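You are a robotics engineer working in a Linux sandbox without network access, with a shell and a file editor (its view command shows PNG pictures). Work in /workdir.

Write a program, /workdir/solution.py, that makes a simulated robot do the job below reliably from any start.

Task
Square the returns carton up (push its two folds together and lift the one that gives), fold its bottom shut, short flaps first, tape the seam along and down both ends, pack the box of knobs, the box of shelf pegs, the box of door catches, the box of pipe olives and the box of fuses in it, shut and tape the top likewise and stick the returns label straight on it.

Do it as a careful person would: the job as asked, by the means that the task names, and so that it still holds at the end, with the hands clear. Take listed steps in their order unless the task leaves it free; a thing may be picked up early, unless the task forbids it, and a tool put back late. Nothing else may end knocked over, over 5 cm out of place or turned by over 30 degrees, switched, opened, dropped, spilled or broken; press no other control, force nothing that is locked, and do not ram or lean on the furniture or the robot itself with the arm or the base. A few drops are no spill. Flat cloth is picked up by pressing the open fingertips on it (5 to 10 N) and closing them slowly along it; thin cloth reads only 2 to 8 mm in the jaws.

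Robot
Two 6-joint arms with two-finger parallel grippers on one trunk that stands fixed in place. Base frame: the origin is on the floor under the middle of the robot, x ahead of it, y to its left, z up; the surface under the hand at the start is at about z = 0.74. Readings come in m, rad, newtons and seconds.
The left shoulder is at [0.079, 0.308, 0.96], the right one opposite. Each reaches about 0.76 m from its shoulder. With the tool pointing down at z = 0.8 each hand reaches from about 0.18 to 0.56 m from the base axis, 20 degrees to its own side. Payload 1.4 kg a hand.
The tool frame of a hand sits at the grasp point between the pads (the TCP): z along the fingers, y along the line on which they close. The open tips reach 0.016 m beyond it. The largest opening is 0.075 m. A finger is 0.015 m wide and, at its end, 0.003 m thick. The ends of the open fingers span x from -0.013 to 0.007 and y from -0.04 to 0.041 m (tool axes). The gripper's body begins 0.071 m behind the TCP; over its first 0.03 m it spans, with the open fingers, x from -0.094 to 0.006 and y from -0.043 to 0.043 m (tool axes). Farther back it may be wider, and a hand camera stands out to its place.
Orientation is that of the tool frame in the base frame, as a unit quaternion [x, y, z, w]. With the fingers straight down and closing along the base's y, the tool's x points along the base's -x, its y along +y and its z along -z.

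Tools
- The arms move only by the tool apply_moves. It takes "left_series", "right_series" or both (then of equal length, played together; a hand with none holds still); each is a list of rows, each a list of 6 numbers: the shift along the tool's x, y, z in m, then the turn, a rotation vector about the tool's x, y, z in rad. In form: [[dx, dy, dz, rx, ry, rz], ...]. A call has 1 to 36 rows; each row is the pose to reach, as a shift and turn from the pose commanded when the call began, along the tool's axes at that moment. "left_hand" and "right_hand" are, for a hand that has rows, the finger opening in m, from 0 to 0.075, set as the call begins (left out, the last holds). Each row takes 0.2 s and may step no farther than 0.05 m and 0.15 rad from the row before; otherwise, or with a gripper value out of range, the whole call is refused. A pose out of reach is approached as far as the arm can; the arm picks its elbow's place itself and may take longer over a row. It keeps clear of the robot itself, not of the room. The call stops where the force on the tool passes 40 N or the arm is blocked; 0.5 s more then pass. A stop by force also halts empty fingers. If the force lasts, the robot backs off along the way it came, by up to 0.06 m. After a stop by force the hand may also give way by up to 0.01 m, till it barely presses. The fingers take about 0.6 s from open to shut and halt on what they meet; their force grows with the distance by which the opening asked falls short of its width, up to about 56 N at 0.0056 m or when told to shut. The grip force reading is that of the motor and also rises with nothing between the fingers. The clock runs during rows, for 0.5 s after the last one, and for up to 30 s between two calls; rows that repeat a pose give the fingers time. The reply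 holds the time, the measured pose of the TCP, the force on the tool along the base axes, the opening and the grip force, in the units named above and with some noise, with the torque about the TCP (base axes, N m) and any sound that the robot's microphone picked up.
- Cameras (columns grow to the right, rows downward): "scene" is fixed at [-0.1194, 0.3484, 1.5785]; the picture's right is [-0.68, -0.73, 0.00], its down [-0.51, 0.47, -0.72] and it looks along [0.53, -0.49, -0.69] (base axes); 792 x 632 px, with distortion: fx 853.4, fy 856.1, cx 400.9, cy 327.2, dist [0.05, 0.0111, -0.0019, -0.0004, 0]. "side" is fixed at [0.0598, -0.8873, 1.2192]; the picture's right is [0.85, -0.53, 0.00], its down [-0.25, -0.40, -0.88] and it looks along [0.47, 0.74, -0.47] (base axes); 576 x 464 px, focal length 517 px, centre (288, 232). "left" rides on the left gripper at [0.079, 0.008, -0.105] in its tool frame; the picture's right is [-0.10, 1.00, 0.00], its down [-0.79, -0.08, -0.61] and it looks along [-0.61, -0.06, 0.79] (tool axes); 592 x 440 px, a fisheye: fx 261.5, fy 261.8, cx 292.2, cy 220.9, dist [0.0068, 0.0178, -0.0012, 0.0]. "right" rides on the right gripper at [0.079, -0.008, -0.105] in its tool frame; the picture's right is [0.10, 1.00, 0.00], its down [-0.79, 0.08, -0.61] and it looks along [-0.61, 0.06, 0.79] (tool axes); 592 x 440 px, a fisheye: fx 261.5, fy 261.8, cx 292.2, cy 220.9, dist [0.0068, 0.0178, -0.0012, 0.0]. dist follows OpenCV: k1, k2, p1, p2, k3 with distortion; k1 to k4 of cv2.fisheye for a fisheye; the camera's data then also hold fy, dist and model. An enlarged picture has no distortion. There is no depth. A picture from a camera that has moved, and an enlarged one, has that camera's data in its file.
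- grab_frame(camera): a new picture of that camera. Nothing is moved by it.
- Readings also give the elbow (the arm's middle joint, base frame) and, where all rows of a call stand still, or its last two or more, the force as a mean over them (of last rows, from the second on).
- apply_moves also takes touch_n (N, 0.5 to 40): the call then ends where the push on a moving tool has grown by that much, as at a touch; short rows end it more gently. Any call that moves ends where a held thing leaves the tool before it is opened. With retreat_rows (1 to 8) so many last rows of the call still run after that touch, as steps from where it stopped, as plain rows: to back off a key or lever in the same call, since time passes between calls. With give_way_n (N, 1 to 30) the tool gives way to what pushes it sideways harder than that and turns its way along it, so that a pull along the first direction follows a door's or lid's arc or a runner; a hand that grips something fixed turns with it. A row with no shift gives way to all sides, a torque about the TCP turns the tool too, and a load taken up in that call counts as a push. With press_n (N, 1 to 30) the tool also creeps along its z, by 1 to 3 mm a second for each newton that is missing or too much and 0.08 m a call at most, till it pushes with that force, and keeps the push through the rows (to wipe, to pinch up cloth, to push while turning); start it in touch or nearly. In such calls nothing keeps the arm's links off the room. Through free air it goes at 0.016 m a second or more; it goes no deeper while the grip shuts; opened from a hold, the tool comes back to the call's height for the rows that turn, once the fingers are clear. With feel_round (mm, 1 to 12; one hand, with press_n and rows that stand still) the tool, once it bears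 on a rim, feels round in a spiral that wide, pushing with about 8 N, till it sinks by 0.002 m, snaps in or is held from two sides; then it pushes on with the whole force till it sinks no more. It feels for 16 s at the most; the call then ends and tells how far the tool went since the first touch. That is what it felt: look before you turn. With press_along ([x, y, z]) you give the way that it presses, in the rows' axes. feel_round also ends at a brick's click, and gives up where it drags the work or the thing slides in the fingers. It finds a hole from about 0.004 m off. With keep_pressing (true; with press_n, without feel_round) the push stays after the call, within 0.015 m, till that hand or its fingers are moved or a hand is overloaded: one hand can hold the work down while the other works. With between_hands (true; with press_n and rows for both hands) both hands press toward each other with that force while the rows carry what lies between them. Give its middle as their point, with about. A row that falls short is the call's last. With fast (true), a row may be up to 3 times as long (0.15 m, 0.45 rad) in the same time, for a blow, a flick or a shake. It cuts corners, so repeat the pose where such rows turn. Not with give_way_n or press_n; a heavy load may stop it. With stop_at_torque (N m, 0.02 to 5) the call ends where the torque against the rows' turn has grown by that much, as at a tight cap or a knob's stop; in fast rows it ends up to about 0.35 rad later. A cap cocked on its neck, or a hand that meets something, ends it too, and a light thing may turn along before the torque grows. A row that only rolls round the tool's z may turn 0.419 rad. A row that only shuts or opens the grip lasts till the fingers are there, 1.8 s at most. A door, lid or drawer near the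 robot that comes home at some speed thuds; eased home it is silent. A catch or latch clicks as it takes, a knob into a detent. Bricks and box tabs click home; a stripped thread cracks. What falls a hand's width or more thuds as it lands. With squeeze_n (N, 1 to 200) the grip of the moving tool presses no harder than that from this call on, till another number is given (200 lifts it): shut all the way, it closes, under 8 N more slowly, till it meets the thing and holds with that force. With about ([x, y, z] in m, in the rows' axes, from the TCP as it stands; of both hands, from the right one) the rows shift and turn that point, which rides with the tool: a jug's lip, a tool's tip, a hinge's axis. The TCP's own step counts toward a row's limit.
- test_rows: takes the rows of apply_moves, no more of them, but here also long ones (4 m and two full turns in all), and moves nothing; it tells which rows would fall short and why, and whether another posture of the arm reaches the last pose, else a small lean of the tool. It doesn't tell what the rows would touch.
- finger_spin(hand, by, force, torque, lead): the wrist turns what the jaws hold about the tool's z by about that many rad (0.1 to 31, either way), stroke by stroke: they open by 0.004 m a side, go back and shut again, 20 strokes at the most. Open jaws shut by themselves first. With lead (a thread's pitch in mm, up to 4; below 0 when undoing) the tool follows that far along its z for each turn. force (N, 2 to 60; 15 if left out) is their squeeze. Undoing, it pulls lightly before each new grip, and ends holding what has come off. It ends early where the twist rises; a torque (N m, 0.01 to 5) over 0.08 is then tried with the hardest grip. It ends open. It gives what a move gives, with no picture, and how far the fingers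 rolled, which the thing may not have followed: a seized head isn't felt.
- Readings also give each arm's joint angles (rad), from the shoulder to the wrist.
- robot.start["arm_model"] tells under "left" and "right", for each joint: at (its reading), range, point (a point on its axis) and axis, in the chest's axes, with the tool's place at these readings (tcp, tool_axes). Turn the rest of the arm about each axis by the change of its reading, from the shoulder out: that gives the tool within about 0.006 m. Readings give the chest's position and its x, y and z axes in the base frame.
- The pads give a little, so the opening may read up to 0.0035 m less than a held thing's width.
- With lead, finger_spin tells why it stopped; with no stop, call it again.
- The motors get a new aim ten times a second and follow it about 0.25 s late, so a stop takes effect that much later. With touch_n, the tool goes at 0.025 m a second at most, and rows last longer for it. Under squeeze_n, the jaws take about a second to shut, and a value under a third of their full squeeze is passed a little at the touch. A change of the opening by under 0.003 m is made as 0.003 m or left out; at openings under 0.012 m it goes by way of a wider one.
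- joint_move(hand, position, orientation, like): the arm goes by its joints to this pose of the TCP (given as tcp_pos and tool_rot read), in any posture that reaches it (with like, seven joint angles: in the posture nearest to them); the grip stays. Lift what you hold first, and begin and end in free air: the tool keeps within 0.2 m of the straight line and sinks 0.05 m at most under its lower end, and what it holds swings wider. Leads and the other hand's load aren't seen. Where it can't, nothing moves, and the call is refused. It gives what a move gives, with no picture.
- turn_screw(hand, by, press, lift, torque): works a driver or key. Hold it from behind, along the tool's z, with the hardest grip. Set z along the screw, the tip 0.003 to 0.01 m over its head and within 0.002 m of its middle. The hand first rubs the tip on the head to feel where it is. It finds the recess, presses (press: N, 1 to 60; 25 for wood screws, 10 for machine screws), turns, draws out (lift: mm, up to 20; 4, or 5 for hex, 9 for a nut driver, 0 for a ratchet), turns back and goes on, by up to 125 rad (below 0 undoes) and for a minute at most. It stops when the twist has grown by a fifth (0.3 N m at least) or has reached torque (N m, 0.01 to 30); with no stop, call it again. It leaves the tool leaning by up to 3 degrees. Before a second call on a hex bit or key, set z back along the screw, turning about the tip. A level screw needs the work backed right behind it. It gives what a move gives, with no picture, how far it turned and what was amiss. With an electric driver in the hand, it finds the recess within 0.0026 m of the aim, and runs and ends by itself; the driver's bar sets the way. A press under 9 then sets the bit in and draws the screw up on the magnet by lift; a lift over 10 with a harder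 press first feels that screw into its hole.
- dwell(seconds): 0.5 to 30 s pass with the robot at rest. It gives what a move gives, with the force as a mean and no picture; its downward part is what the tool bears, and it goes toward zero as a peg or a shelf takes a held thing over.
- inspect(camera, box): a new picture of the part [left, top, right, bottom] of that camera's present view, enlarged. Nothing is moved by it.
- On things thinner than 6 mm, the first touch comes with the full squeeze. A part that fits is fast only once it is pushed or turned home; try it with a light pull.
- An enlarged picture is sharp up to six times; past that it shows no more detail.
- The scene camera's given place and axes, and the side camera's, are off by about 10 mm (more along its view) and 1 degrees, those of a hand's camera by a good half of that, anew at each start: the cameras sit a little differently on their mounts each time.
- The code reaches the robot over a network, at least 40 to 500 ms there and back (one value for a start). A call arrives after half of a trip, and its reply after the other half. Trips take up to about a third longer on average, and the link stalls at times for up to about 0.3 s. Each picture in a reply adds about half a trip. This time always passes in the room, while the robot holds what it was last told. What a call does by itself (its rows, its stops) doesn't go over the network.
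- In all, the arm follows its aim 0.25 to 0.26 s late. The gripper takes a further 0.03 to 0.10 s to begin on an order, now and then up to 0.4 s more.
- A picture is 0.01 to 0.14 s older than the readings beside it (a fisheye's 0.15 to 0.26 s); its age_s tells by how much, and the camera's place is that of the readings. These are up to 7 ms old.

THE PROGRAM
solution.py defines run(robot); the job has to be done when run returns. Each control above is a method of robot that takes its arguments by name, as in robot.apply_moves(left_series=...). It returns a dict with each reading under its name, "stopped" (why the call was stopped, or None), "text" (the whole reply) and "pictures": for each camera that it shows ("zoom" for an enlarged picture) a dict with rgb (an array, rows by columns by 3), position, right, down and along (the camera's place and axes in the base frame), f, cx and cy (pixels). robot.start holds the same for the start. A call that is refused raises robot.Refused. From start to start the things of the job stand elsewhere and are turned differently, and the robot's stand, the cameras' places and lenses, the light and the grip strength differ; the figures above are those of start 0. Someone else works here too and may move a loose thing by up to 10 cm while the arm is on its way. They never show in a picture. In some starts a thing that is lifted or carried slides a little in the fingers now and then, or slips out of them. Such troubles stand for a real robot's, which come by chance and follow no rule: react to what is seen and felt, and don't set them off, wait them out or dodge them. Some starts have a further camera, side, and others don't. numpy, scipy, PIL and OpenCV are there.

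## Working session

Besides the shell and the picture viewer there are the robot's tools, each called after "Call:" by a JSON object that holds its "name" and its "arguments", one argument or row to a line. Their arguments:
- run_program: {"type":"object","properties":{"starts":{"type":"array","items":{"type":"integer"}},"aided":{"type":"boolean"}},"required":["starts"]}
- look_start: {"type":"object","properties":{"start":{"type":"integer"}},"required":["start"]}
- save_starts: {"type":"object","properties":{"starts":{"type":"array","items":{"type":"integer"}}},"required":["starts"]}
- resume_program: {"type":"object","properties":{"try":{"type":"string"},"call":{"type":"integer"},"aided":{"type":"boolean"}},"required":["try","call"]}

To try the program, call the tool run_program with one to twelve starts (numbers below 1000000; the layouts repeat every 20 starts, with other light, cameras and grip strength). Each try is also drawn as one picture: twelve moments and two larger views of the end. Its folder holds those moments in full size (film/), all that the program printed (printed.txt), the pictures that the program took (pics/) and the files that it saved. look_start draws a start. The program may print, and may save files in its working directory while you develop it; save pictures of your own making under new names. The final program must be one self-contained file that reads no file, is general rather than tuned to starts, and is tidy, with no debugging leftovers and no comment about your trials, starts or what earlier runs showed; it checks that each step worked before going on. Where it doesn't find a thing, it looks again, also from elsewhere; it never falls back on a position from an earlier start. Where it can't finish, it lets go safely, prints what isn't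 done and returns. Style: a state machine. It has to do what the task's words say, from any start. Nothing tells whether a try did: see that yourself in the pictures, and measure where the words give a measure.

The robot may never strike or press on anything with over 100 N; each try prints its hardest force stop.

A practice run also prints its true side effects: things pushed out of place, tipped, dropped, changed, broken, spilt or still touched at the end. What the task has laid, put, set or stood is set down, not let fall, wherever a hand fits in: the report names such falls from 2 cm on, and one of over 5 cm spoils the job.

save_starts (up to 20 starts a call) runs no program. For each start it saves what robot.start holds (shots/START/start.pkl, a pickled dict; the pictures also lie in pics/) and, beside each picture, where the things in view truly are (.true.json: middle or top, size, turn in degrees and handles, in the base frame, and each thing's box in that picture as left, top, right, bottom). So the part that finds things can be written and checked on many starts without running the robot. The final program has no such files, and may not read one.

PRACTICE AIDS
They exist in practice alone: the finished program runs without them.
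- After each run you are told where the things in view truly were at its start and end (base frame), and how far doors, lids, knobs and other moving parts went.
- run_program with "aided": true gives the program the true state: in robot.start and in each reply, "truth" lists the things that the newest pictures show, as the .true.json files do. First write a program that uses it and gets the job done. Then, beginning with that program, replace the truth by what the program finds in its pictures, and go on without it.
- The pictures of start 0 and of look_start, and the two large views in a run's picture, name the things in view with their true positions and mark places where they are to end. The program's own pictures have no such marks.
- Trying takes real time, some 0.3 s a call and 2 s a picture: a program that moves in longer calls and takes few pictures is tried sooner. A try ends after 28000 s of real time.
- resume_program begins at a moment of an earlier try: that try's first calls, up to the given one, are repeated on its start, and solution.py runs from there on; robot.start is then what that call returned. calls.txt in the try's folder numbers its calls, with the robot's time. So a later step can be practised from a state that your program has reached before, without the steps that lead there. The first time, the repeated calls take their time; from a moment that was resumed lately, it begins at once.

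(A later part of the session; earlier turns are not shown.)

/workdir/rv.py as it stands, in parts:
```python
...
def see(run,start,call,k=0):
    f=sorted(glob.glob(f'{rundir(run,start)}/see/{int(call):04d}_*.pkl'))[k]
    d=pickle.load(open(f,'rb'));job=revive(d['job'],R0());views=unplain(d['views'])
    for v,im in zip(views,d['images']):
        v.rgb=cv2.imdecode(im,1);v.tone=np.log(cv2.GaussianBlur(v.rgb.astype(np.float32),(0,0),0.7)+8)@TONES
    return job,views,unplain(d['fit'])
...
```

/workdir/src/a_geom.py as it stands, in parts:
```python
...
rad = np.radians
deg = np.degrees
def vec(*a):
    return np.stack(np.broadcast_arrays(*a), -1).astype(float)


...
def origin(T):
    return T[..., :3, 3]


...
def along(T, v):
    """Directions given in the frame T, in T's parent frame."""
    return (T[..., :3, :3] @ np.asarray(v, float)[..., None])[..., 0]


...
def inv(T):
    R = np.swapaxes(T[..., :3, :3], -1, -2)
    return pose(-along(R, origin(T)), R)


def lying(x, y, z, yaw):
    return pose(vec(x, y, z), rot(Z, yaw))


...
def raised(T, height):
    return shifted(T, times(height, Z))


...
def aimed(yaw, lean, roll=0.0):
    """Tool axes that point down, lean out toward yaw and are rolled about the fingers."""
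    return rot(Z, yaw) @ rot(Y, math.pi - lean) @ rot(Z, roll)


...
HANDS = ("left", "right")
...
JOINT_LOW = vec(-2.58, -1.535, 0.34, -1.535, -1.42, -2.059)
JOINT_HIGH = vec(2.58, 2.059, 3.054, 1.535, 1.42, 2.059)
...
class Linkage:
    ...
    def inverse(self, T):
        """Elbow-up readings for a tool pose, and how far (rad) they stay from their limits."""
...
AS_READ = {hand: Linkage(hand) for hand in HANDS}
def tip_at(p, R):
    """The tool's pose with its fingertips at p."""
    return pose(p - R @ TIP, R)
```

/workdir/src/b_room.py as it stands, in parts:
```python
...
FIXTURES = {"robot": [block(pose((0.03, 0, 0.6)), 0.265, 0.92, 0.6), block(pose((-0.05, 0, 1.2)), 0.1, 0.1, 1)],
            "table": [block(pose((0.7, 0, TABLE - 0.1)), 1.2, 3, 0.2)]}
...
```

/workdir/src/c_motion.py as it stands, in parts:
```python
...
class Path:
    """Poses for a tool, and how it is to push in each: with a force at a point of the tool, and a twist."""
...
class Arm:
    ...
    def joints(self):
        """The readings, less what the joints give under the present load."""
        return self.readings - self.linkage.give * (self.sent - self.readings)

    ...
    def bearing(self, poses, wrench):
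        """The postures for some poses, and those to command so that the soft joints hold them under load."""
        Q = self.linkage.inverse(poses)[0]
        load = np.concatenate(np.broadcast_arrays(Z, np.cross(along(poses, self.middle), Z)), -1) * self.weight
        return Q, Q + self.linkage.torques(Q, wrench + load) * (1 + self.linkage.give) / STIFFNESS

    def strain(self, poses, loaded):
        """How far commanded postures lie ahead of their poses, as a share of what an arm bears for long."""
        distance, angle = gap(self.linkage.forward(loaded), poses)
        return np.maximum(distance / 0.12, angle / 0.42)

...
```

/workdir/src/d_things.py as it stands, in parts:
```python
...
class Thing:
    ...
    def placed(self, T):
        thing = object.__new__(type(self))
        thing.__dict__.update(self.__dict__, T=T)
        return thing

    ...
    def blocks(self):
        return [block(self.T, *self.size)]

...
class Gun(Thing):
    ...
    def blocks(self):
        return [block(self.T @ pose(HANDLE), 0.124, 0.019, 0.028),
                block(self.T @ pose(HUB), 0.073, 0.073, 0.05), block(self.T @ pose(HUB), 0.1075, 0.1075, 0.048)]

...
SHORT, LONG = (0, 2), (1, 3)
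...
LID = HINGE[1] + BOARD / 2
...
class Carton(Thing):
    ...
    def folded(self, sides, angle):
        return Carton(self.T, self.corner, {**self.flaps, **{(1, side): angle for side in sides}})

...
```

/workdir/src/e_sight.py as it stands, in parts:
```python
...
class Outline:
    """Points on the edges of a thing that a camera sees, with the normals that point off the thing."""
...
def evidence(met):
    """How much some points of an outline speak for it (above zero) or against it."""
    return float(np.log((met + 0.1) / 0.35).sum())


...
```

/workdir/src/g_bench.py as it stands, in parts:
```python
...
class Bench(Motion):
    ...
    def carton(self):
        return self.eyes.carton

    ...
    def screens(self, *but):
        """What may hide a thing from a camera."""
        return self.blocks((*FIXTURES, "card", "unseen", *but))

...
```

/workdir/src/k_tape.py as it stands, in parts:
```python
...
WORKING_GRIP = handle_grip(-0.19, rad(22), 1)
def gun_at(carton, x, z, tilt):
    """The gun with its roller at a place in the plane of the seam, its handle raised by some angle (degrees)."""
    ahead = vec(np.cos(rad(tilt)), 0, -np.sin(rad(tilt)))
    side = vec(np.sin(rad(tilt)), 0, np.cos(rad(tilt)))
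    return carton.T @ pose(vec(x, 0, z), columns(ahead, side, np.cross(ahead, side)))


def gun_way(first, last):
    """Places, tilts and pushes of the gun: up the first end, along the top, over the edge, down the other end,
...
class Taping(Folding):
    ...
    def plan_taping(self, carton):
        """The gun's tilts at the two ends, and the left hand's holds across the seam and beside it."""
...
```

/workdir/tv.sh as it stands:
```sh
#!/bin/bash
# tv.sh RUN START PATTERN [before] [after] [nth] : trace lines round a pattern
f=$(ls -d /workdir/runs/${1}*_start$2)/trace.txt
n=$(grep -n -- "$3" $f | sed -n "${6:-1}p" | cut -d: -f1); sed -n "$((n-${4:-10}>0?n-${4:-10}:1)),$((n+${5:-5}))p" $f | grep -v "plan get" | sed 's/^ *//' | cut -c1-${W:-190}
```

View /workdir/runs/061_start61/film.png

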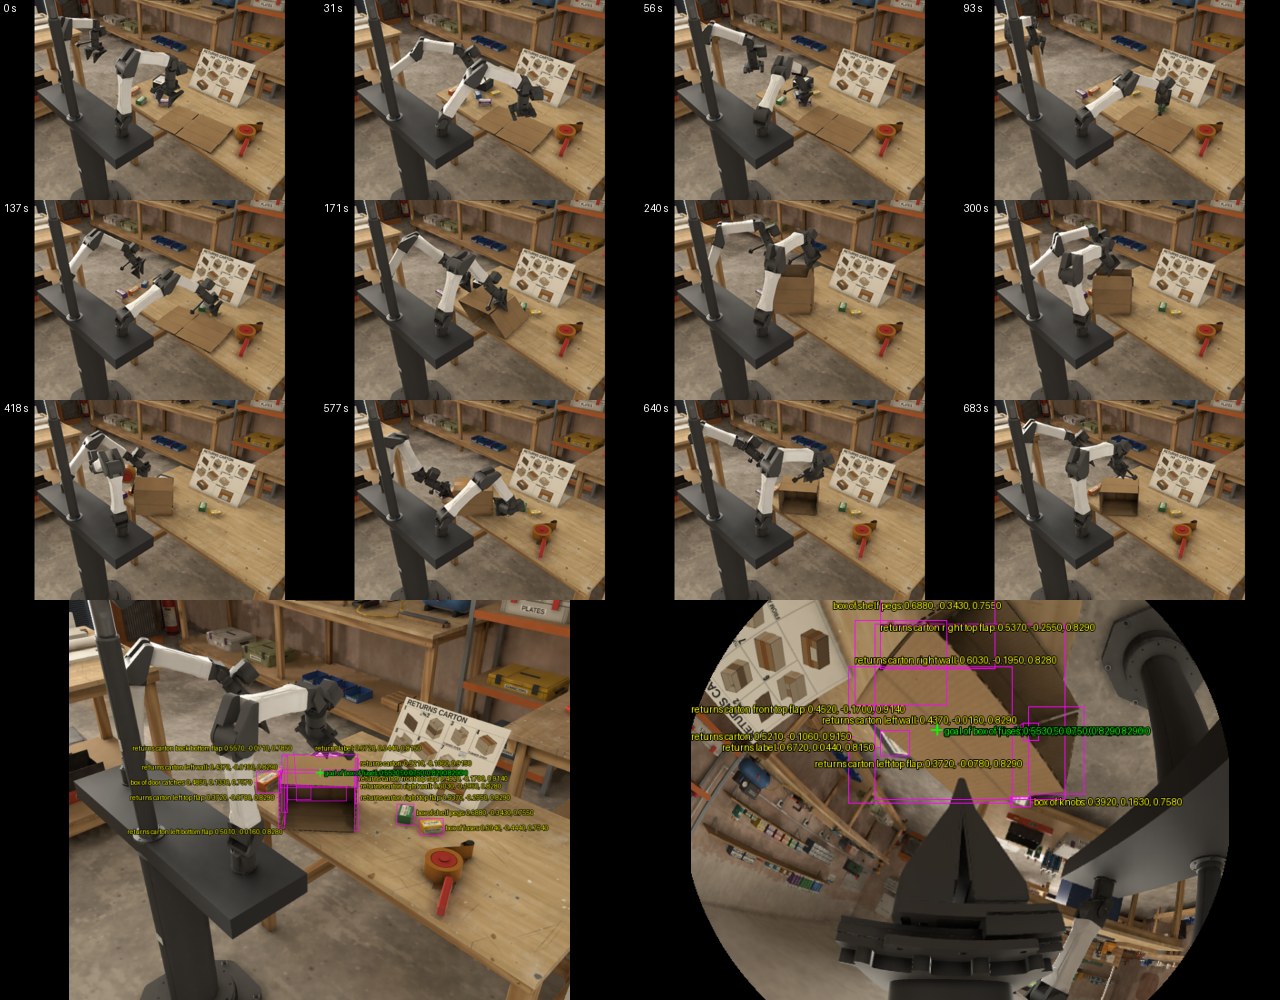

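```bash
cd /workdir && sed -n 150,302p src/g_bench.py; sed -n '/def fit/,$p' src/f_eyes.py
```

```text
        fit = self.unfold(views, others, fit)
        if fit.share < 0.5 or fit.count < 40:
            raise Trouble("the carton isn't seen")
        self.eyes.believe(fit)
        for view, T in zip(views, fit.cameras):
            view.T = T
        self.views_seen = views

    def seek(self, views, others, shapes, fit):
        """The best fit of the carton in any of some shapes, anywhere near."""
        loose = carton_doubt(0.01, 0.06, 0.1, dict.fromkeys(range(4), 0.15), height=0.003)
        known = self.eyes.carton, self.eyes.cov.copy()
        for shape in shapes:
            for guess in search(views[-3:], shape, 0.14, rad(np.arange(-36, 37, 4)), 3):
                self.eyes.expect(guess, loose)
                trial = self.eyes.fit(views, others, starts=(16, 4))
                if trial.evidence > fit.evidence + 10:
                    fit, known = trial, (guess, self.eyes.cov.copy())
            if fit.share > 0.85:
                break
        self.eyes.carton, self.eyes.cov = known
        self.show("seek", views, fit)  # DEV
        return fit

    def unfold(self, views, others, fit):
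        """A better fit, where one of the upper flaps stands otherwise than it was thought to."""
        met, carton = np.concatenate(fit.met), fit.thing
        for side in range(4):
            own = met[fit.part == 3 * side + 1]
            if len(own) < 6 or np.mean(own > 0.3) > 0.45:
                continue
            angles = rad(np.arange(-20, 116, 4))
            scores = [sum(evidence(Outline(view, carton.folded([side], angle), others).met(1.5)) for view in views)
                      for angle in angles]
            carton = carton.folded([side], angles[int(np.argmax(scores))])
        if max(abs(angle - fit.thing.flaps[key]) for key, angle in carton.flaps.items()) < rad(6):
            return fit
        known = self.eyes.carton, self.eyes.cov.copy()
        self.eyes.expect(carton, carton_doubt(0.004, 0.03, 0.03, dict.fromkeys(range(4), 0.06), height=0.002))
        trial = self.eyes.fit(views, others, starts=(8, 1))
        self.show("unfold", views, trial)  # DEV
        if trial.evidence > fit.evidence + 5:
            return trial
        self.eyes.carton, self.eyes.cov = known
        return fit

    def confirm_carton(self, hands=HANDS):
        """Looks at the carton once more before touching it."""
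        before = self.carton.T
        self.eyes.loosen(carton_doubt(0.003, 0.015, 0.005))
        self.watch(hands)
        distance, angle = gap(before, self.carton.T)
        if distance > 0.02 or angle > 0.15:
            raise Moved("the carton has moved")

    def find(self, name):
        """Searches the table for a thing, from one place after another."""
        thing, hunch = self.things[name], None
        middle = at(thing.T, thing.heart)
        self.room.pop(name, None)
        for reach, offset in ((0.15, None), (0.2, NOWHERE), (0.7, 0.15 * Y), (0.7, -0.15 * Y), (0.7, 0.1 * X)):
            if offset is not None:
                target = at(hunch.T, hunch.heart) if hunch else middle + offset
                hand = "left" if target[1] > -0.1 else "right"
                self.travel({hand: self.vantage(hand, target, self.arms[OTHER[hand]].balls(), (0.24, 0.3, 0.38), downward)})
            views = [self.eyes.take(camera) for camera in (*self.eyes.fixed, *HANDS)]
            spans = [np.clip(middle[i] + vec(-reach, reach), *limits) for i, limits in enumerate(self.table)]
            found, merit = self.eyes.locate(thing.postures(), views, *spans, self.screens())
            self.show("find " + name, views, self.eyes.last)  # DEV
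            if merit > SURE or found and hunch and gap(found.T, hunch.T)[0] < 0.02:
                return self.enter(name, found)
            hunch = found
        self.room[name] = thing.bounds()
        raise Trouble(f"the {name} can't be found")

    def confirm(self, name, hand):
        """Looks at a thing from close by, before it is touched or after it has been put down."""
        thing = self.things[name]
        views = self.views(corners(thing.bounds()), [hand])
        fit = self.eyes.refine(thing, views, doubt(0.005, 0.1), self.screens(name), starts=(30, 4, 1))
        self.show("confirm " + name, views, fit)  # DEV
        if fit.merit > 0.58:
            self.enter(name, fit.thing.placed(level(fit.thing.T, origin(thing.T)[2])))
        else:
            self.find(name)
        distance, angle = gap(thing.T, self.things[name].T)
        return distance < 0.02 and angle < 0.3

    def grasp(self, hand, name, grip, opening, skew=0.0):
        """Grips a thing with the tool at a pose in the thing's frame; a skewed grip turns it into line."""
        def place():
            return self.things[name].T @ pose(R=rot(Z, skew)) @ grip

        self.approach(hand, chained(over(place(), 0.07), place()), opening)
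        if not self.confirm(name, hand):
            raise Moved(f"the {name} has moved")
        thing, arm = self.things[name], self.arms[hand]
        self.taken_from.setdefault(name, thing.T)
        self.move({hand: over(place(), 0.04)})
        self.settle(hand)
        self.move({hand: place()}, speed=0.07)
        self.settle(hand)
        if norm(self.off_course(hand)) > 0.008:
            self.move({hand: over(place(), 0.05)})
            raise Trouble(f"the {hand} hand doesn't get down round the {name}")
        self.grip({hand: 0}, squeeze_n=thing.squeeze)
        across, size = np.abs(axis(grip, 1)), 2 * thing.bounds()[0][1]
        if not size[np.argmax(across)] - 0.008 < arm.width < across @ size + 0.008:
            raise Trouble(f"the {hand} hand has missed the {name}")
        balls = thing.balls()
        arm.take(thing.weight, at(inv(grip), thing.middle), np.column_stack([at(inv(grip), balls[:, :3]), balls[:, 3]]))
        self.holding[hand] = name, grip, arm.width
        del self.room[name]

    def pick(self, hand, name, grip, opening, skew=0.0):
        self.grasp(hand, name, grip, opening, skew)
        self.move({hand: over(self.arms[hand].goal, 0.05)})
        self.check_hold(hand)

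    def check_hold(self, hand):
        name, _, width = self.holding[hand]
        if self.arms[hand].width < width - 0.008:
            raise Slipped(f"the {name} has left the {hand} hand")

    def release(self, hand, place, opening):
        """Opens the hand where the thing that it holds has come to rest."""
        name = self.holding.pop(hand)[0]
        self.arms[hand].let_go()
        self.grip({hand: opening})
        self.enter(name, self.things[name].placed(place))

    def put(self, hand, place, opening):
        """Carries what a hand holds to a place on the table and leaves it there."""
        T = place @ self.holding[hand][1]
        self.approach(hand, chained(over(T, 0.05), T), margin=0.018)
        self.check_hold(hand)
        self.move({hand: chained(raised(T, 0.02), raised(T, 0.008))})
        self.leave(hand, place, opening)

    def leave(self, hand, place, opening):
        name, grip, _ = self.holding[hand]
        self.move({hand: raised(place @ grip, -0.003)}, speed=0.04)
        self.release(hand, place, opening)
        self.move({hand: over(place @ grip, vec(0.03, 0.07))}, speed=0.15, hold=1)
        self.confirm(name, hand)

    def free_places(self, thing, places, margin, but=(), also=()):
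        """At which of some places a thing stands on the table, with a margin to everything else."""
        P = at(places[:, None], spread(thing.placed(pose()).bounds()))
        foot = P[:, -25:]
        on = np.all([(foot[..., i] > low + 0.005) & (foot[..., i] < high - 0.005) for i, (low, high) in enumerate(self.table)], (0, 2))
        on[on] = off_blocks(P[on], [*self.blocks((*FIXTURES, *but)), *also]).min(1) > margin
        return on
    def fit(self, views, others=(), **options):
        """The carton fitted to some views, without yet being believed."""
        M = np.zeros((6 * len(views) + 15, len(self.cov)))
        M[-15:, CARTON] = np.eye(15)
        play = np.zeros(len(M))
        for i, view in enumerate(map(self.aligned, views)):
            errors = self.errors[SPAN[view.camera]]
            moved = np.array([self.camera(view, errors + 1e-5 * e) for e in np.eye(len(errors))])
            M[6 * i:6 * i + 6, SPAN[view.camera]] = nudge_between(view.T, moved).T / 1e-5
            play[6 * i:6 * i + 6] = HAND_PLAY * (1 if view.camera in HANDS else 0.15)
        cov = M @ self.cov @ M.T + np.diag(play ** 2 + 1e-11)
        fit = Fit(views, self.carton, cov, others, **options)
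        fit.M, fit.cov = M, cov
        return fit

    def believe(self, fit):
        spread = self.cov @ fit.M.T
        self.errors = self.errors + (spread @ np.linalg.solve(fit.cov, fit.change))[:CARTON.start]
        told = np.linalg.solve(np.eye(len(fit.cov)) + fit.information @ fit.cov, fit.information)
        self.cov -= spread @ (told + told.T) @ spread.T / 2
        self.carton = fit.thing
        self.motion.room["carton"] = self.carton.blocks()
        self.correct_arms()

    def correct_arms(self):
        for hand, arm in self.arms.items():
            arm.linkage = Linkage(hand, self.errors[SPAN[hand]])

    def pin(self):
        """Lets the carton's present place and heading define the frame that everything is counted in."""
        known = CARTON.start + np.array([0, 1, 5])
        self.cov -= self.cov[:, known] @ np.linalg.solve(self.cov[np.ix_(known, known)], self.cov[known])

    def gains(self, hand, Q):
        """How much a look from each of some postures would tell of an arm's errors."""
        errors = self.errors[SPAN[hand]]
        moved = np.array([Linkage(hand, errors + 1e-5 * e).camera(Q) for e in np.eye(len(errors))])
        M = np.moveaxis(nudge_between(Linkage(hand, errors).camera(Q), moved) / 1e-5 / (2 * HAND_PLAY), 0, -1)
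        return np.linalg.slogdet(np.eye(6) + M @ self.cov[SPAN[hand], SPAN[hand]] @ np.swapaxes(M, 1, 2))[1]

    def refine(self, thing, views, sigma, others=(), **options):
        """A thing other than the carton, fitted to the views that show it best."""
        P = corners(thing.blocks())
        worth = np.array([view.sample(P, others)[1].mean() ** 3 * math.sqrt(view.f[0]) / norm(origin(view.T) - P.mean(0))
                          for view in views])
        views = [views[i] for i in np.argsort(-worth)[:3] if worth[i] >= 0.4 * worth.max()]
        play = [HAND_PLAY * (0.4 if view.camera in HANDS else 1) for view in views]
        return Fit(views, thing, np.diag(np.concatenate([*play, sigma]) ** 2), others, **options)

    def candidates(self, thing, views, x_range, y_range, others):
        """Fits of a thing where its colour shows within some bounds, at its height and turned any way."""
        step, z = 0.005, origin(thing.T)[2]
        P = ground(x_range, y_range, z, step)
        shown = mosaic(views, P, thing.colour, others)[0]
        blobs = ndimage.gaussian_filter(shown, 0.018 / step) - ndimage.gaussian_filter(shown, 0.06 / step)
        peaks = np.flatnonzero((blobs == ndimage.maximum_filter(blobs, 13)) & (blobs > max(0.01, 0.3 * blobs.max())))
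        centred = thing.placed(pose(-thing.heart))
        body = np.concatenate([at(T, np.hstack(choices(*[np.linspace(-0.9, 0.9, 6)] * 2, [0])) * half)
                               for T, half in centred.blocks()[:2]])
        line = np.arange(-8, 9) * step
        dx, dy, yaw = choices(line, line, np.arange(0, thing.period, rad(10)))
        cells = np.moveaxis(at(lying(dx, dy, 0, yaw), body)[..., :2] / step + 50, -1, 0)
        fits = []
        for x, y, _ in P.reshape(-1, 3)[peaks[np.argsort(-blobs.flat[peaks])[:3]]]:
            patch = np.array([ground((x - 0.25, x + 0.25), (y - 0.25, y + 0.25), z + k * thing.size[2], step) for k in (-0.4, 0.4)])
            cover = ndimage.map_coordinates(mosaic(views, patch, thing.surface, others)[0].mean(0), cells, order=1).mean(1)
            for _ in range(4):
                k = int(np.argmax(cover))
                guess = thing.placed(lying(x + dx[k, 0], y + dy[k, 0], z, yaw[k, 0]) @ centred.T)
                fits.append(self.refine(guess, views, doubt(0.006, 0.12), others, starts=(16, 4)))
                cover[((np.hypot(dx - dx[k], dy - dy[k]) < 0.016) & (np.abs(wrap(yaw - yaw[k], thing.period)) < 0.4))[:, 0]] = 0
            if max(fit.merit for fit in fits) > 0.7:
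                break
        return fits

    def locate(self, postures, views, x_range, y_range, others):
        """A thing found in one of its postures, or None, and how sure that is."""
        best, merit = None, 0.46
        for thing in postures:
            fits = self.candidates(thing, views, x_range, y_range, others)
            if fits:
                guess = max(fits, key=lambda fit: (fit.merit - 0.3) * math.sqrt(fit.count)).thing
                fit = max((self.refine(guess.placed(guess.T @ pose(guess.heart, rot(Z, turn)) @ pose(-guess.heart)), views,
                                       doubt(0.004, 0.1), others, starts=(16, 1)) for turn in (0, -0.35, 0.35)),
                          key=lambda fit: fit.merit)
                if fit.merit > merit + 0.04:
                    best, merit = thing.placed(level(fit.thing.T, origin(thing.T)[2])), fit.merit
                    self.last = fit  # DEV
            if merit > 0.88:
                break
        if not best: self.last = None  # DEV
        return best, merit
```

```bash
cd /workdir && S='s/share \([0-9.]*\).* p \[\(.*\)\] wall.*yaw \(.*\) up/\1 [\2] yaw \3/'; grep -E "see (watch|seek|unfold)" runs/061_start84/trace.txt | tail -7 | sed "$S" | cut -c1-170; W=290 ./tv.sh 061 82 "get down round" 16 12 1 | cut -c1-170; cat > tmp/t2.py <<'EOF'
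from rv import *
import time
for s,c in ((61,265),(61,280),(61,290),(61,314),(61,338),(61,347),(63,263),(82,312)):
    job,views,t=see('061',s,c); others=job.screens('carton')
    fit=job.eyes.fit(views,others)
    met=np.concatenate(fit.met); t0=time.time()
    out=[]
    for v,T in zip(views,fit.cameras): v.T=T
    for side in LONG:
        own=met[fit.part==3*side+1]
        angles=rad(np.arange(30,100,4))
        sc=[sum(evidence(Outline(v,fit.thing.folded([side],a),others).met(1.5)) for v in views) for a in angles]
        out.append(f"own {len(own)} {np.mean(own>0.3):.2f} best {deg(angles[np.argmax(sc)]):.0f} gain {max(sc)-sc[15]:.0f}")
    print(s,c,round(fit.share,2),out,round(time.time()-t0,2))
EOF
./py tmp/t2.py
```

```text
  see unfold [422] sc+si+le 0.34 [ 0.264 -0.028  0.88 ] yaw -28.0 1.00 corner 97 flaps [90, 74, 90, 91] TRUE [0.204, -0.052, 0.876] yaw -110.0 tilt 90 lbf=90 lw=88 bbf=90
  see watch [429] sc+si+le+ri 0.29 [ 0.264 -0.028  0.877] yaw -28.4 1.00 corner 96 flaps [91, 70, 87, 90] TRUE [0.204, -0.052, 0.876] yaw -110.0 tilt 90 rbf=99 bbf=90 fbf
  see seek [431] sc+si+le+ri 0.38 [ 0.3   -0.126  0.879] yaw -22.1 1.00 corner 93 flaps [90, 83, 90, 89] TRUE [0.204, -0.052, 0.876] yaw -110.0 tilt 90 rbf=99 bbf=90 fbf=
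  see watch [435] sc+si+le+ri 0.34 [ 0.301 -0.127  0.878] yaw -21.4 1.00 corner 92 flaps [90, 87, 90, 88] TRUE [0.204, -0.052, 0.876] yaw -110.0 tilt 90 rbf=99 bbf=90 fbf
  see seek [437] sc+si+le+ri 0.34 [ 0.301 -0.127  0.878] yaw -21.4 1.00 corner 92 flaps [90, 87, 90, 88] TRUE [0.204, -0.052, 0.876] yaw -110.0 tilt 90 rbf=99 bbf=90 fbf=
  see watch [444] sc+si+le+ri 0.38 [ 0.3   -0.128  0.878] yaw -21.2 1.00 corner 93 flaps [90, 80, 90, 88] TRUE [0.204, -0.052, 0.876] yaw -110.0 tilt 90 rbf=99 rw=88 bbf=
  see seek [446] sc+si+le+ri 0.38 [ 0.3   -0.128  0.878] yaw -21.2 1.00 corner 93 flaps [90, 80, 90, 88] TRUE [0.204, -0.052, 0.876] yaw -110.0 tilt 90 rbf=99 rw=88 bbf=9
[402] t=542.5 r p=[459,-145,790] e=[0,0,-2] a=0 F=[-2,1,0] w=44/9
[403] t=544.0 r p=[462,-144,782] e=[3,1,8] a=1 F=[1,-1,3] w=44/9
shelf pegs short by 0.0054
[404] t=545.2 r p=[463,-144,781] e=[4,1,8] a=1 F=[-1,0,3] w=51
[405] t=548.3 r p=[462,-143,978] e=[1,0,0] a=0 F=[-1,0,0] w=52
[406] t=549.8 r p=[462,-180,935] e=[-1,0,-3] a=0 F=[3,0,1] w=52
see packed shelf pegs [407] ri share 0.91 m 0.99 n 22 0.91 p [ 0.459 -0.146  0.762] yaw -54.6 TRUE [0.46, -0.146, 0.761] 126.0 3
=== PACK call 407 t=549.8 real 1468
packing door catches 0.1093 (9, np.float64(0.002663916535572658))
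[408] t=553.3 l p=[271,499,1001] e=[1,-1,1] a=0 F=[-1,-1,-1] w=0
[409] t=558.0 r p=[467,-21,995] e=[0,0,0] a=0 F=[-4,-3,-2] w=66
[410] t=561.7 r p=[406,152,844] e=[-1,0,3] a=0 F=[-2,-4,1] w=66
see confirm door catches [413] sc+si+ri share 0.97 m 1.03 n 34 0.97 p [0.419 0.163 0.757] yaw -8.6 TRUE [0.416, 0.155, 0.757] 171.0 0
[414] t=563.5 r p=[403,146,791] e=[-10,-13,-20] a=5 F=[-2,-3,2] w=66
[415] t=564.7 r p=[409,149,791] e=[-9,-12,20] a=3 F=[-5,-5,11] w=66
[416] t=566.1 r p=[404,144,793] e=[-7,-13,-27] a=5 F=[2,2,-1] w=66
!!! TROUBLE PACK the right hand doesn't get down round the door catches
[417] t=567.1 l p=[271,500,1001] e=[0,0,0] a=0 F=[-1,-1,0] w=0 r p=[400,140,784] e=[-3,-4,-9] a=1 F=[1,3,1] w=66
[418] t=568.3 r p=[403,145,793] e=[-1,1,0] a=0 F=[-2,-3,1] w=66
[419] t=569.6 r p=[396,154,811] e=[6,10,-29] a=1 F=[1,-2,-2] w=66
[420] t=575.5 l p=[445,79,1048] e=[-2,-1,0] a=0 F=[-2,1,-1] w=0 r p=[383,-281,999] e=[1,1,-1] a=0 F=[-2,0,-1] w=66
see watch [424] sc+si+le+ri share 0.93 m 0.93 n 720 0.98/0.96/0.82/0.92 p [ 0.462 -0.144  0.792] wall [ 0.394 -0.197  0.792] yaw -54.5 up 1.00 corner 92 flaps [-1, 0, 0, 
=== PACK call 424 t=575.5 real 1531
pinch centre 1 left 0.0185 [0.05  0.    0.074] [-0.5   0.   -0.87]
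pinch centre 3 right 0.021 [0.    0.    0.074] [ 0.  0. -1.]
plan draw the carton into place: 0.0210 (2 of 2)
[425] t=580.8 r p=[394,-196,962] e=[-1,-1,1] a=0 F=[-2,-1,0] w=52
see watch [429] sc+si+le+ri share 0.93 m 0.93 n 713 0.99/0.94/0.85/0.92 p [ 0.462 -0.143  0.791] wall [ 0.394 -0.196  0.791] yaw -54.4 up 1.00 corner 92 flaps [-1, 0, 0, 
[430] t=583.0 r p=[395,-196,917] e=[2,0,1] a=0 F=[1,0,1] w=52
61 265 0.71 ['own 48 0.69 best 70 gain 4', 'own 55 0.64 best 78 gain 10'] 0.4
61 280 0.92 ['own 52 0.81 best 86 gain 5', 'own 50 0.92 best 50 gain 33'] 0.4
61 290 0.94 ['own 40 0.95 best 86 gain 2', 'own 34 0.79 best 50 gain 67'] 0.39
61 314 0.82 ['own 35 0.71 best 54 gain 11', 'own 40 0.85 best 50 gain 29'] 0.35
61 338 0.83 ['own 59 0.68 best 54 gain 29', 'own 65 0.83 best 46 gain 69'] 0.34
61 347 0.98 ['own 60 1.00 best 70 gain 64', 'own 61 0.95 best 66 gain 32'] 0.4
63 263 0.93 ['own 90 0.87 best 70 gain 59', 'own 47 0.89 best 70 gain 24'] 0.47
82 312 0.91 ['own 106 0.92 best 90 gain 0', 'own 104 0.87 best 90 gain 0'] 0.8
```

```bash
cd /workdir && cat > tmp/t3.py <<'EOF'
from rv import *
import rv
job,views,t=see('061',63,288)
for h in HANDS: job.arms[h].linkage=AS_READ[h]
arm=job.arms['right']
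c0=job.carton
job.room={k:v for k,v in job.room.items() if k in FIXTURES or k=='table'}
def margin(carton,last,first=105):
    x,z,tilt,push=gun_way(np.array(first,float),np.array(last,float))
    P=Path(gun_at(carton,x,z,tilt)@WORKING_GRIP,along(carton.T,push),origin(inv(WORKING_GRIP)))
    Q,L=arm.bearing(P.poses,P.wrench); m=np.minimum(L-JOINT_LOW,JOINT_HIGH-L)
    i,j=np.unravel_index(np.argmin(m),m.shape)
    return f"{m.min():.2f}(s{i}j{j})/{arm.strain(P.poses,L).max():.2f}"
notes=[]
rv.note=lambda *a: notes.append(a)
for x,y,yaw in ((.39,-.15,-60),(.39,-.15,-57),(.39,-.15,-51),(.39,-.15,-45),(.41,-.15,-57),(.41,-.15,-51),(.41,-.13,-51),(.41,-.17,-51),(.41,-.15,-45),(.43,-.13,-51),(.45,-.11,-48),(.47,-.1,-48)):
    c=c0.placed(lying(x,y,origin(c0.T)[2],rad(yaw))); job.room['carton']=c.blocks()
    r=job.plan_taping(c)
    print(x,y,yaw,[margin(c,l) for l in (20,30,38)],*notes[-1][1:])
EOF
./py tmp/t3.py
```

```text
0.39 -0.15 -60 ['-0.06(s7j4)/0.63', '0.02(s7j4)/0.64', '0.09(s7j4)/0.68'] [105] [30] 0.012 0.024 [-0.038 -0.     0.066] [ 0.5  -0.   -0.87] 0.013 [-0.111  0.073  0.059] [ 0.69 -0.58 -0.42]
0.39 -0.15 -57 ['-0.04(s7j4)/0.65', '0.03(s7j4)/0.65', '0.11(s7j4)/0.67'] [105] [30] 0.013 0.025 [-0.038 -0.     0.066] [ 0.5  -0.   -0.87] 0.017 [-0.091  0.074  0.057] [ 0.7  -0.65 -0.31]
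0.39 -0.15 -51 ['-0.00(s7j4)/0.67', '0.07(s7j4)/0.67', '0.15(s7j4)/0.67'] [105] [35] 0.006 0.025 [-0.038  0.     0.066] [ 0.5  -0.   -0.87] 0.02 [-0.03   0.075  0.057] [ 0.62 -0.72 -0.31]
0.39 -0.15 -45 ['0.03(s7j4)/0.70', '0.11(s7j4)/0.70', '0.20(s7j4)/0.70'] [105] [35] -0.009 0.022 [-0.038 -0.     0.066] [ 0.5  -0.   -0.87] 0.018 [-0.027  0.074  0.062] [ 0.45 -0.64 -0.63]
0.41 -0.15 -57 ['0.01(s7j4)/0.64', '0.08(s7j4)/0.64', '0.16(s7j4)/0.64'] [105] [30] 0.017 0.019 [-0.077  0.     0.067] [ 0.42 -0.   -0.91] 0.019 [-0.111  0.074  0.057] [ 0.7  -0.65 -0.31]
0.41 -0.15 -51 ['0.05(s7j4)/0.67', '0.12(s7j4)/0.67', '0.21(s7j4)/0.67'] [105] [30] 0.014 0.02 [-0.077 -0.     0.067] [ 0.42 -0.   -0.91] 0.02 [-0.03   0.075  0.057] [ 0.62 -0.72 -0.31]
0.41 -0.13 -51 ['0.05(s7j4)/0.65', '0.12(s7j4)/0.65', '0.20(s7j4)/0.65'] [105] [30] 0.014 0.018 [-0.057 -0.     0.067] [ 0.42 -0.   -0.91] 0.018 [-0.03   0.075  0.057] [ 0.62 -0.72 -0.31]
0.41 -0.17 -51 ['0.05(s7j4)/0.68', '0.13(s7j4)/0.68', '0.21(s7j4)/0.68'] [105] [30] 0.014 0.033 [-0.078 -0.     0.066] [ 0.5  -0.   -0.87] 0.02 [-0.03   0.075  0.057] [ 0.62 -0.72 -0.31]
0.41 -0.15 -45 ['0.09(s7j4)/0.69', '0.17(s7j4)/0.69', '0.24(s0j4)/0.69'] [105] [35] 0.007 0.019 [-0.077 -0.     0.067] [ 0.42  0.   -0.91] 0.022 [-0.029  0.076  0.057] [ 0.55 -0.78 -0.31]
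0.43 -0.13 -51 ['0.10(s7j4)/0.64', '0.17(s7j4)/0.64', '0.25(s7j4)/0.64'] [105] [30] 0.023 0.021 [-0.077  0.     0.067] [ 0.42 -0.   -0.91] 0.015 [-0.05   0.075  0.057] [ 0.62 -0.72 -0.31]
0.45 -0.11 -48 ['0.17(s7j4)/0.63', '0.25(s7j4)/0.63', '0.33(s7j4)/0.63'] [105] [30] 0.029 0.022 [-0.077  0.     0.067] [ 0.42 -0.   -0.91] 0.016 [-0.049  0.076  0.057] [ 0.59 -0.75 -0.31]
0.47 -0.1 -48 ['0.22(s7j4)/0.62', '0.30(s7j4)/0.62', '0.37(s0j4)/0.62'] [105] [30] 0.032 0.018 [-0.077  0.     0.067] [ 0.42 -0.   -0.91] 0.016 [-0.091  0.074  0.057] [ 0.71 -0.64 -0.31]
```

```bash
cd /workdir && cat > tmp/t4.py <<'EOF'
from rv import *
job,views,t=see('061',84,347)
arm=job.arms['left']
print(arm.meant.round(2),arm.joints.round(2),arm.sent.round(2))
T=job.carton.T@tip_at(vec(-0.07,0,LID),aimed(0.,rad(20),0.))
for f in (0,math.pi):
  T=job.carton.T@tip_at(vec(-0.07,0,LID),aimed(0.,rad(20),f))
  for h in (0,0.05,0.06,0.07,0.08,0.085):
    Q,sp=arm.linkage.inverse(raised(T,h)); print(h,Q.round(2),np.round(sp,2),origin(raised(T,h)).round(3))
EOF
./py tmp/t4.py; sed -n '/def inverse/,/def torques/p' src/a_geom.py; grep "taping \[" runs/061_start84/trace.txt
```

```text
[-0.96  0.9   0.34  1.54  0.03  0.04] [-0.96  0.86  0.4   1.3   0.03  0.03] [-0.96  0.91  0.34  1.54  0.02  0.04]
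0 [-0.96  0.63  1.09  0.96  0.03  0.03] 0.57 [ 0.349 -0.089  0.945]
0.05 [-0.96  0.69  0.79  1.2   0.03  0.04] 0.33 [ 0.349 -0.089  0.995]
0.06 [-0.96  0.71  0.7   1.27  0.03  0.04] 0.27 [ 0.349 -0.089  1.005]
0.07 [-0.96  0.75  0.59  1.34  0.03  0.04] 0.2 [ 0.349 -0.089  1.015]
0.08 [-0.96  0.82  0.42  1.44  0.03  0.04] 0.05 [ 0.349 -0.089  1.025]
0.085 [-0.96  0.9   0.23  1.54  0.03  0.04] -0.11 [ 0.349 -0.089  1.03 ]
0 [-0.94  0.3   1.7   0.69  0.04 -3.09] -1.03 [ 0.349 -0.089  0.945]
0.05 [-0.94  0.28  1.53  0.88  0.04 -3.09] -1.03 [ 0.349 -0.089  0.995]
0.06 [-0.94  0.28  1.48  0.92  0.04 -3.09] -1.03 [ 0.349 -0.089  1.005]
0.07 [-0.94  0.28  1.44  0.96  0.04 -3.09] -1.03 [ 0.349 -0.089  1.015]
0.08 [-0.94  0.29  1.4   1.    0.04 -3.09] -1.03 [ 0.349 -0.089  1.025]
0.085 [-0.94  0.29  1.37  1.02  0.04 -3.09] -1.03 [ 0.349 -0.089  1.03 ]
    def inverse(self, T):
        """Elbow-up readings for a tool pose, and how far (rad) they stay from their limits."""
        T = inv(self.base) @ T
        cx, cy, cz = np.moveaxis(at(T, -WRIST_TO_TCP), -1, 0)
        yaw = np.arctan2(cy, cx)
        out = times(np.cos(yaw), T[..., 0, :3]) + times(np.sin(yaw), T[..., 1, :3])
        across = times(np.cos(yaw), T[..., 1, :3]) - times(np.sin(yaw), T[..., 0, :3])
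        pitch = (np.arctan2(out[..., 2], T[..., 2, 2]) + 0.5) % (2 * math.pi) - 0.5
        r = np.hypot(cx, cy) - SHOULDER_OUT - WRIST_LINK * np.sin(pitch)
        h = cz - WRIST_LINK * np.cos(pitch)
        cos_bend = (r * r + h * h - UPPER_ARM ** 2 - FOREARM ** 2) / (2 * UPPER_ARM * FOREARM)
        bend = np.arccos(np.clip(cos_bend, -1, 1))
        upper = np.arctan2(r, h) - np.arctan2(FOREARM * np.sin(bend), UPPER_ARM + FOREARM * np.cos(bend))
        Q = vec(yaw, upper, bend + FOREARM_BEND, pitch - upper - bend - FOREARM_BEND,
                np.arcsin(np.clip(-across[..., 2], -1, 1)), np.arctan2(across[..., 0], across[..., 1]))
        Q = Q - self.sag(Q - self.sag(Q - self.offset))
        spare = np.minimum(Q - JOINT_LOW, JOINT_HIGH - Q)
        spare[..., 2] = np.minimum(spare[..., 2], 4 * (0.995 - cos_bend))
        return Q, spare.min(-1)

    def camera(self, Q, mounted=HAND_CAMERA):
        return self.forward(Q) @ nudged(mounted, self.mount)

    def balls(self, Q, width, held=NO_BALLS):
        """Middles and radii of the balls that stand for the arm and for what it holds."""
        points, turns, T = self.chain(Q)
        shoulder, elbow, wrist, centre = np.moveaxis(points[..., 1:5, :], -2, 0)
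        across, under = turns[..., 1, :], turns[..., 4, :]
        line = unit(wrist - elbow)
        forearm = pose(elbow, columns(line, across, np.cross(line, across)) @ rot(Y, FOREARM_BEND))
        fingers = FINGER_BALLS + (0, width / 2, 0, 0)
        fingers[1::2, 1] *= -1
        tool = np.vstack([HAND_BALLS, fingers, held])
        middles = [np.stack([shoulder + (elbow - shoulder) * s for s in np.linspace(0, 1, 6)], -2),
                   all_at(forearm, FOREARM_BALLS[:, :3]),
                   np.stack([centre - 0.062 * under, 0.35 * wrist + 0.65 * centre - 0.015 * under], -2), all_at(T, tool[:, :3])]
        return np.concatenate(middles, -2), np.concatenate([[0.042] * 5, [0.047], FOREARM_BALLS[:, 3], [0.038, 0.04], tool[:, 3]])


AS_READ = {hand: Linkage(hand) for hand in HANDS}


def tip_at(p, R):
    """The tool's pose with its fingertips at p."""
    return pose(p - R @ TIP, R)
  taping [105] [35] 0.012 0.017 [-0.037  0.     0.067] [ 0.42  0.   -0.91] 0.016 [-0.111  0.073  0.059] [ 0.7  -0.58 -0.42]
  taping [105] [35] 0.014 0.016 [-0.075 -0.     0.067] [ 0.34  0.   -0.94] 0.016 [-0.107  0.076  0.061] [ 0.42 -0.73 -0.53]
```

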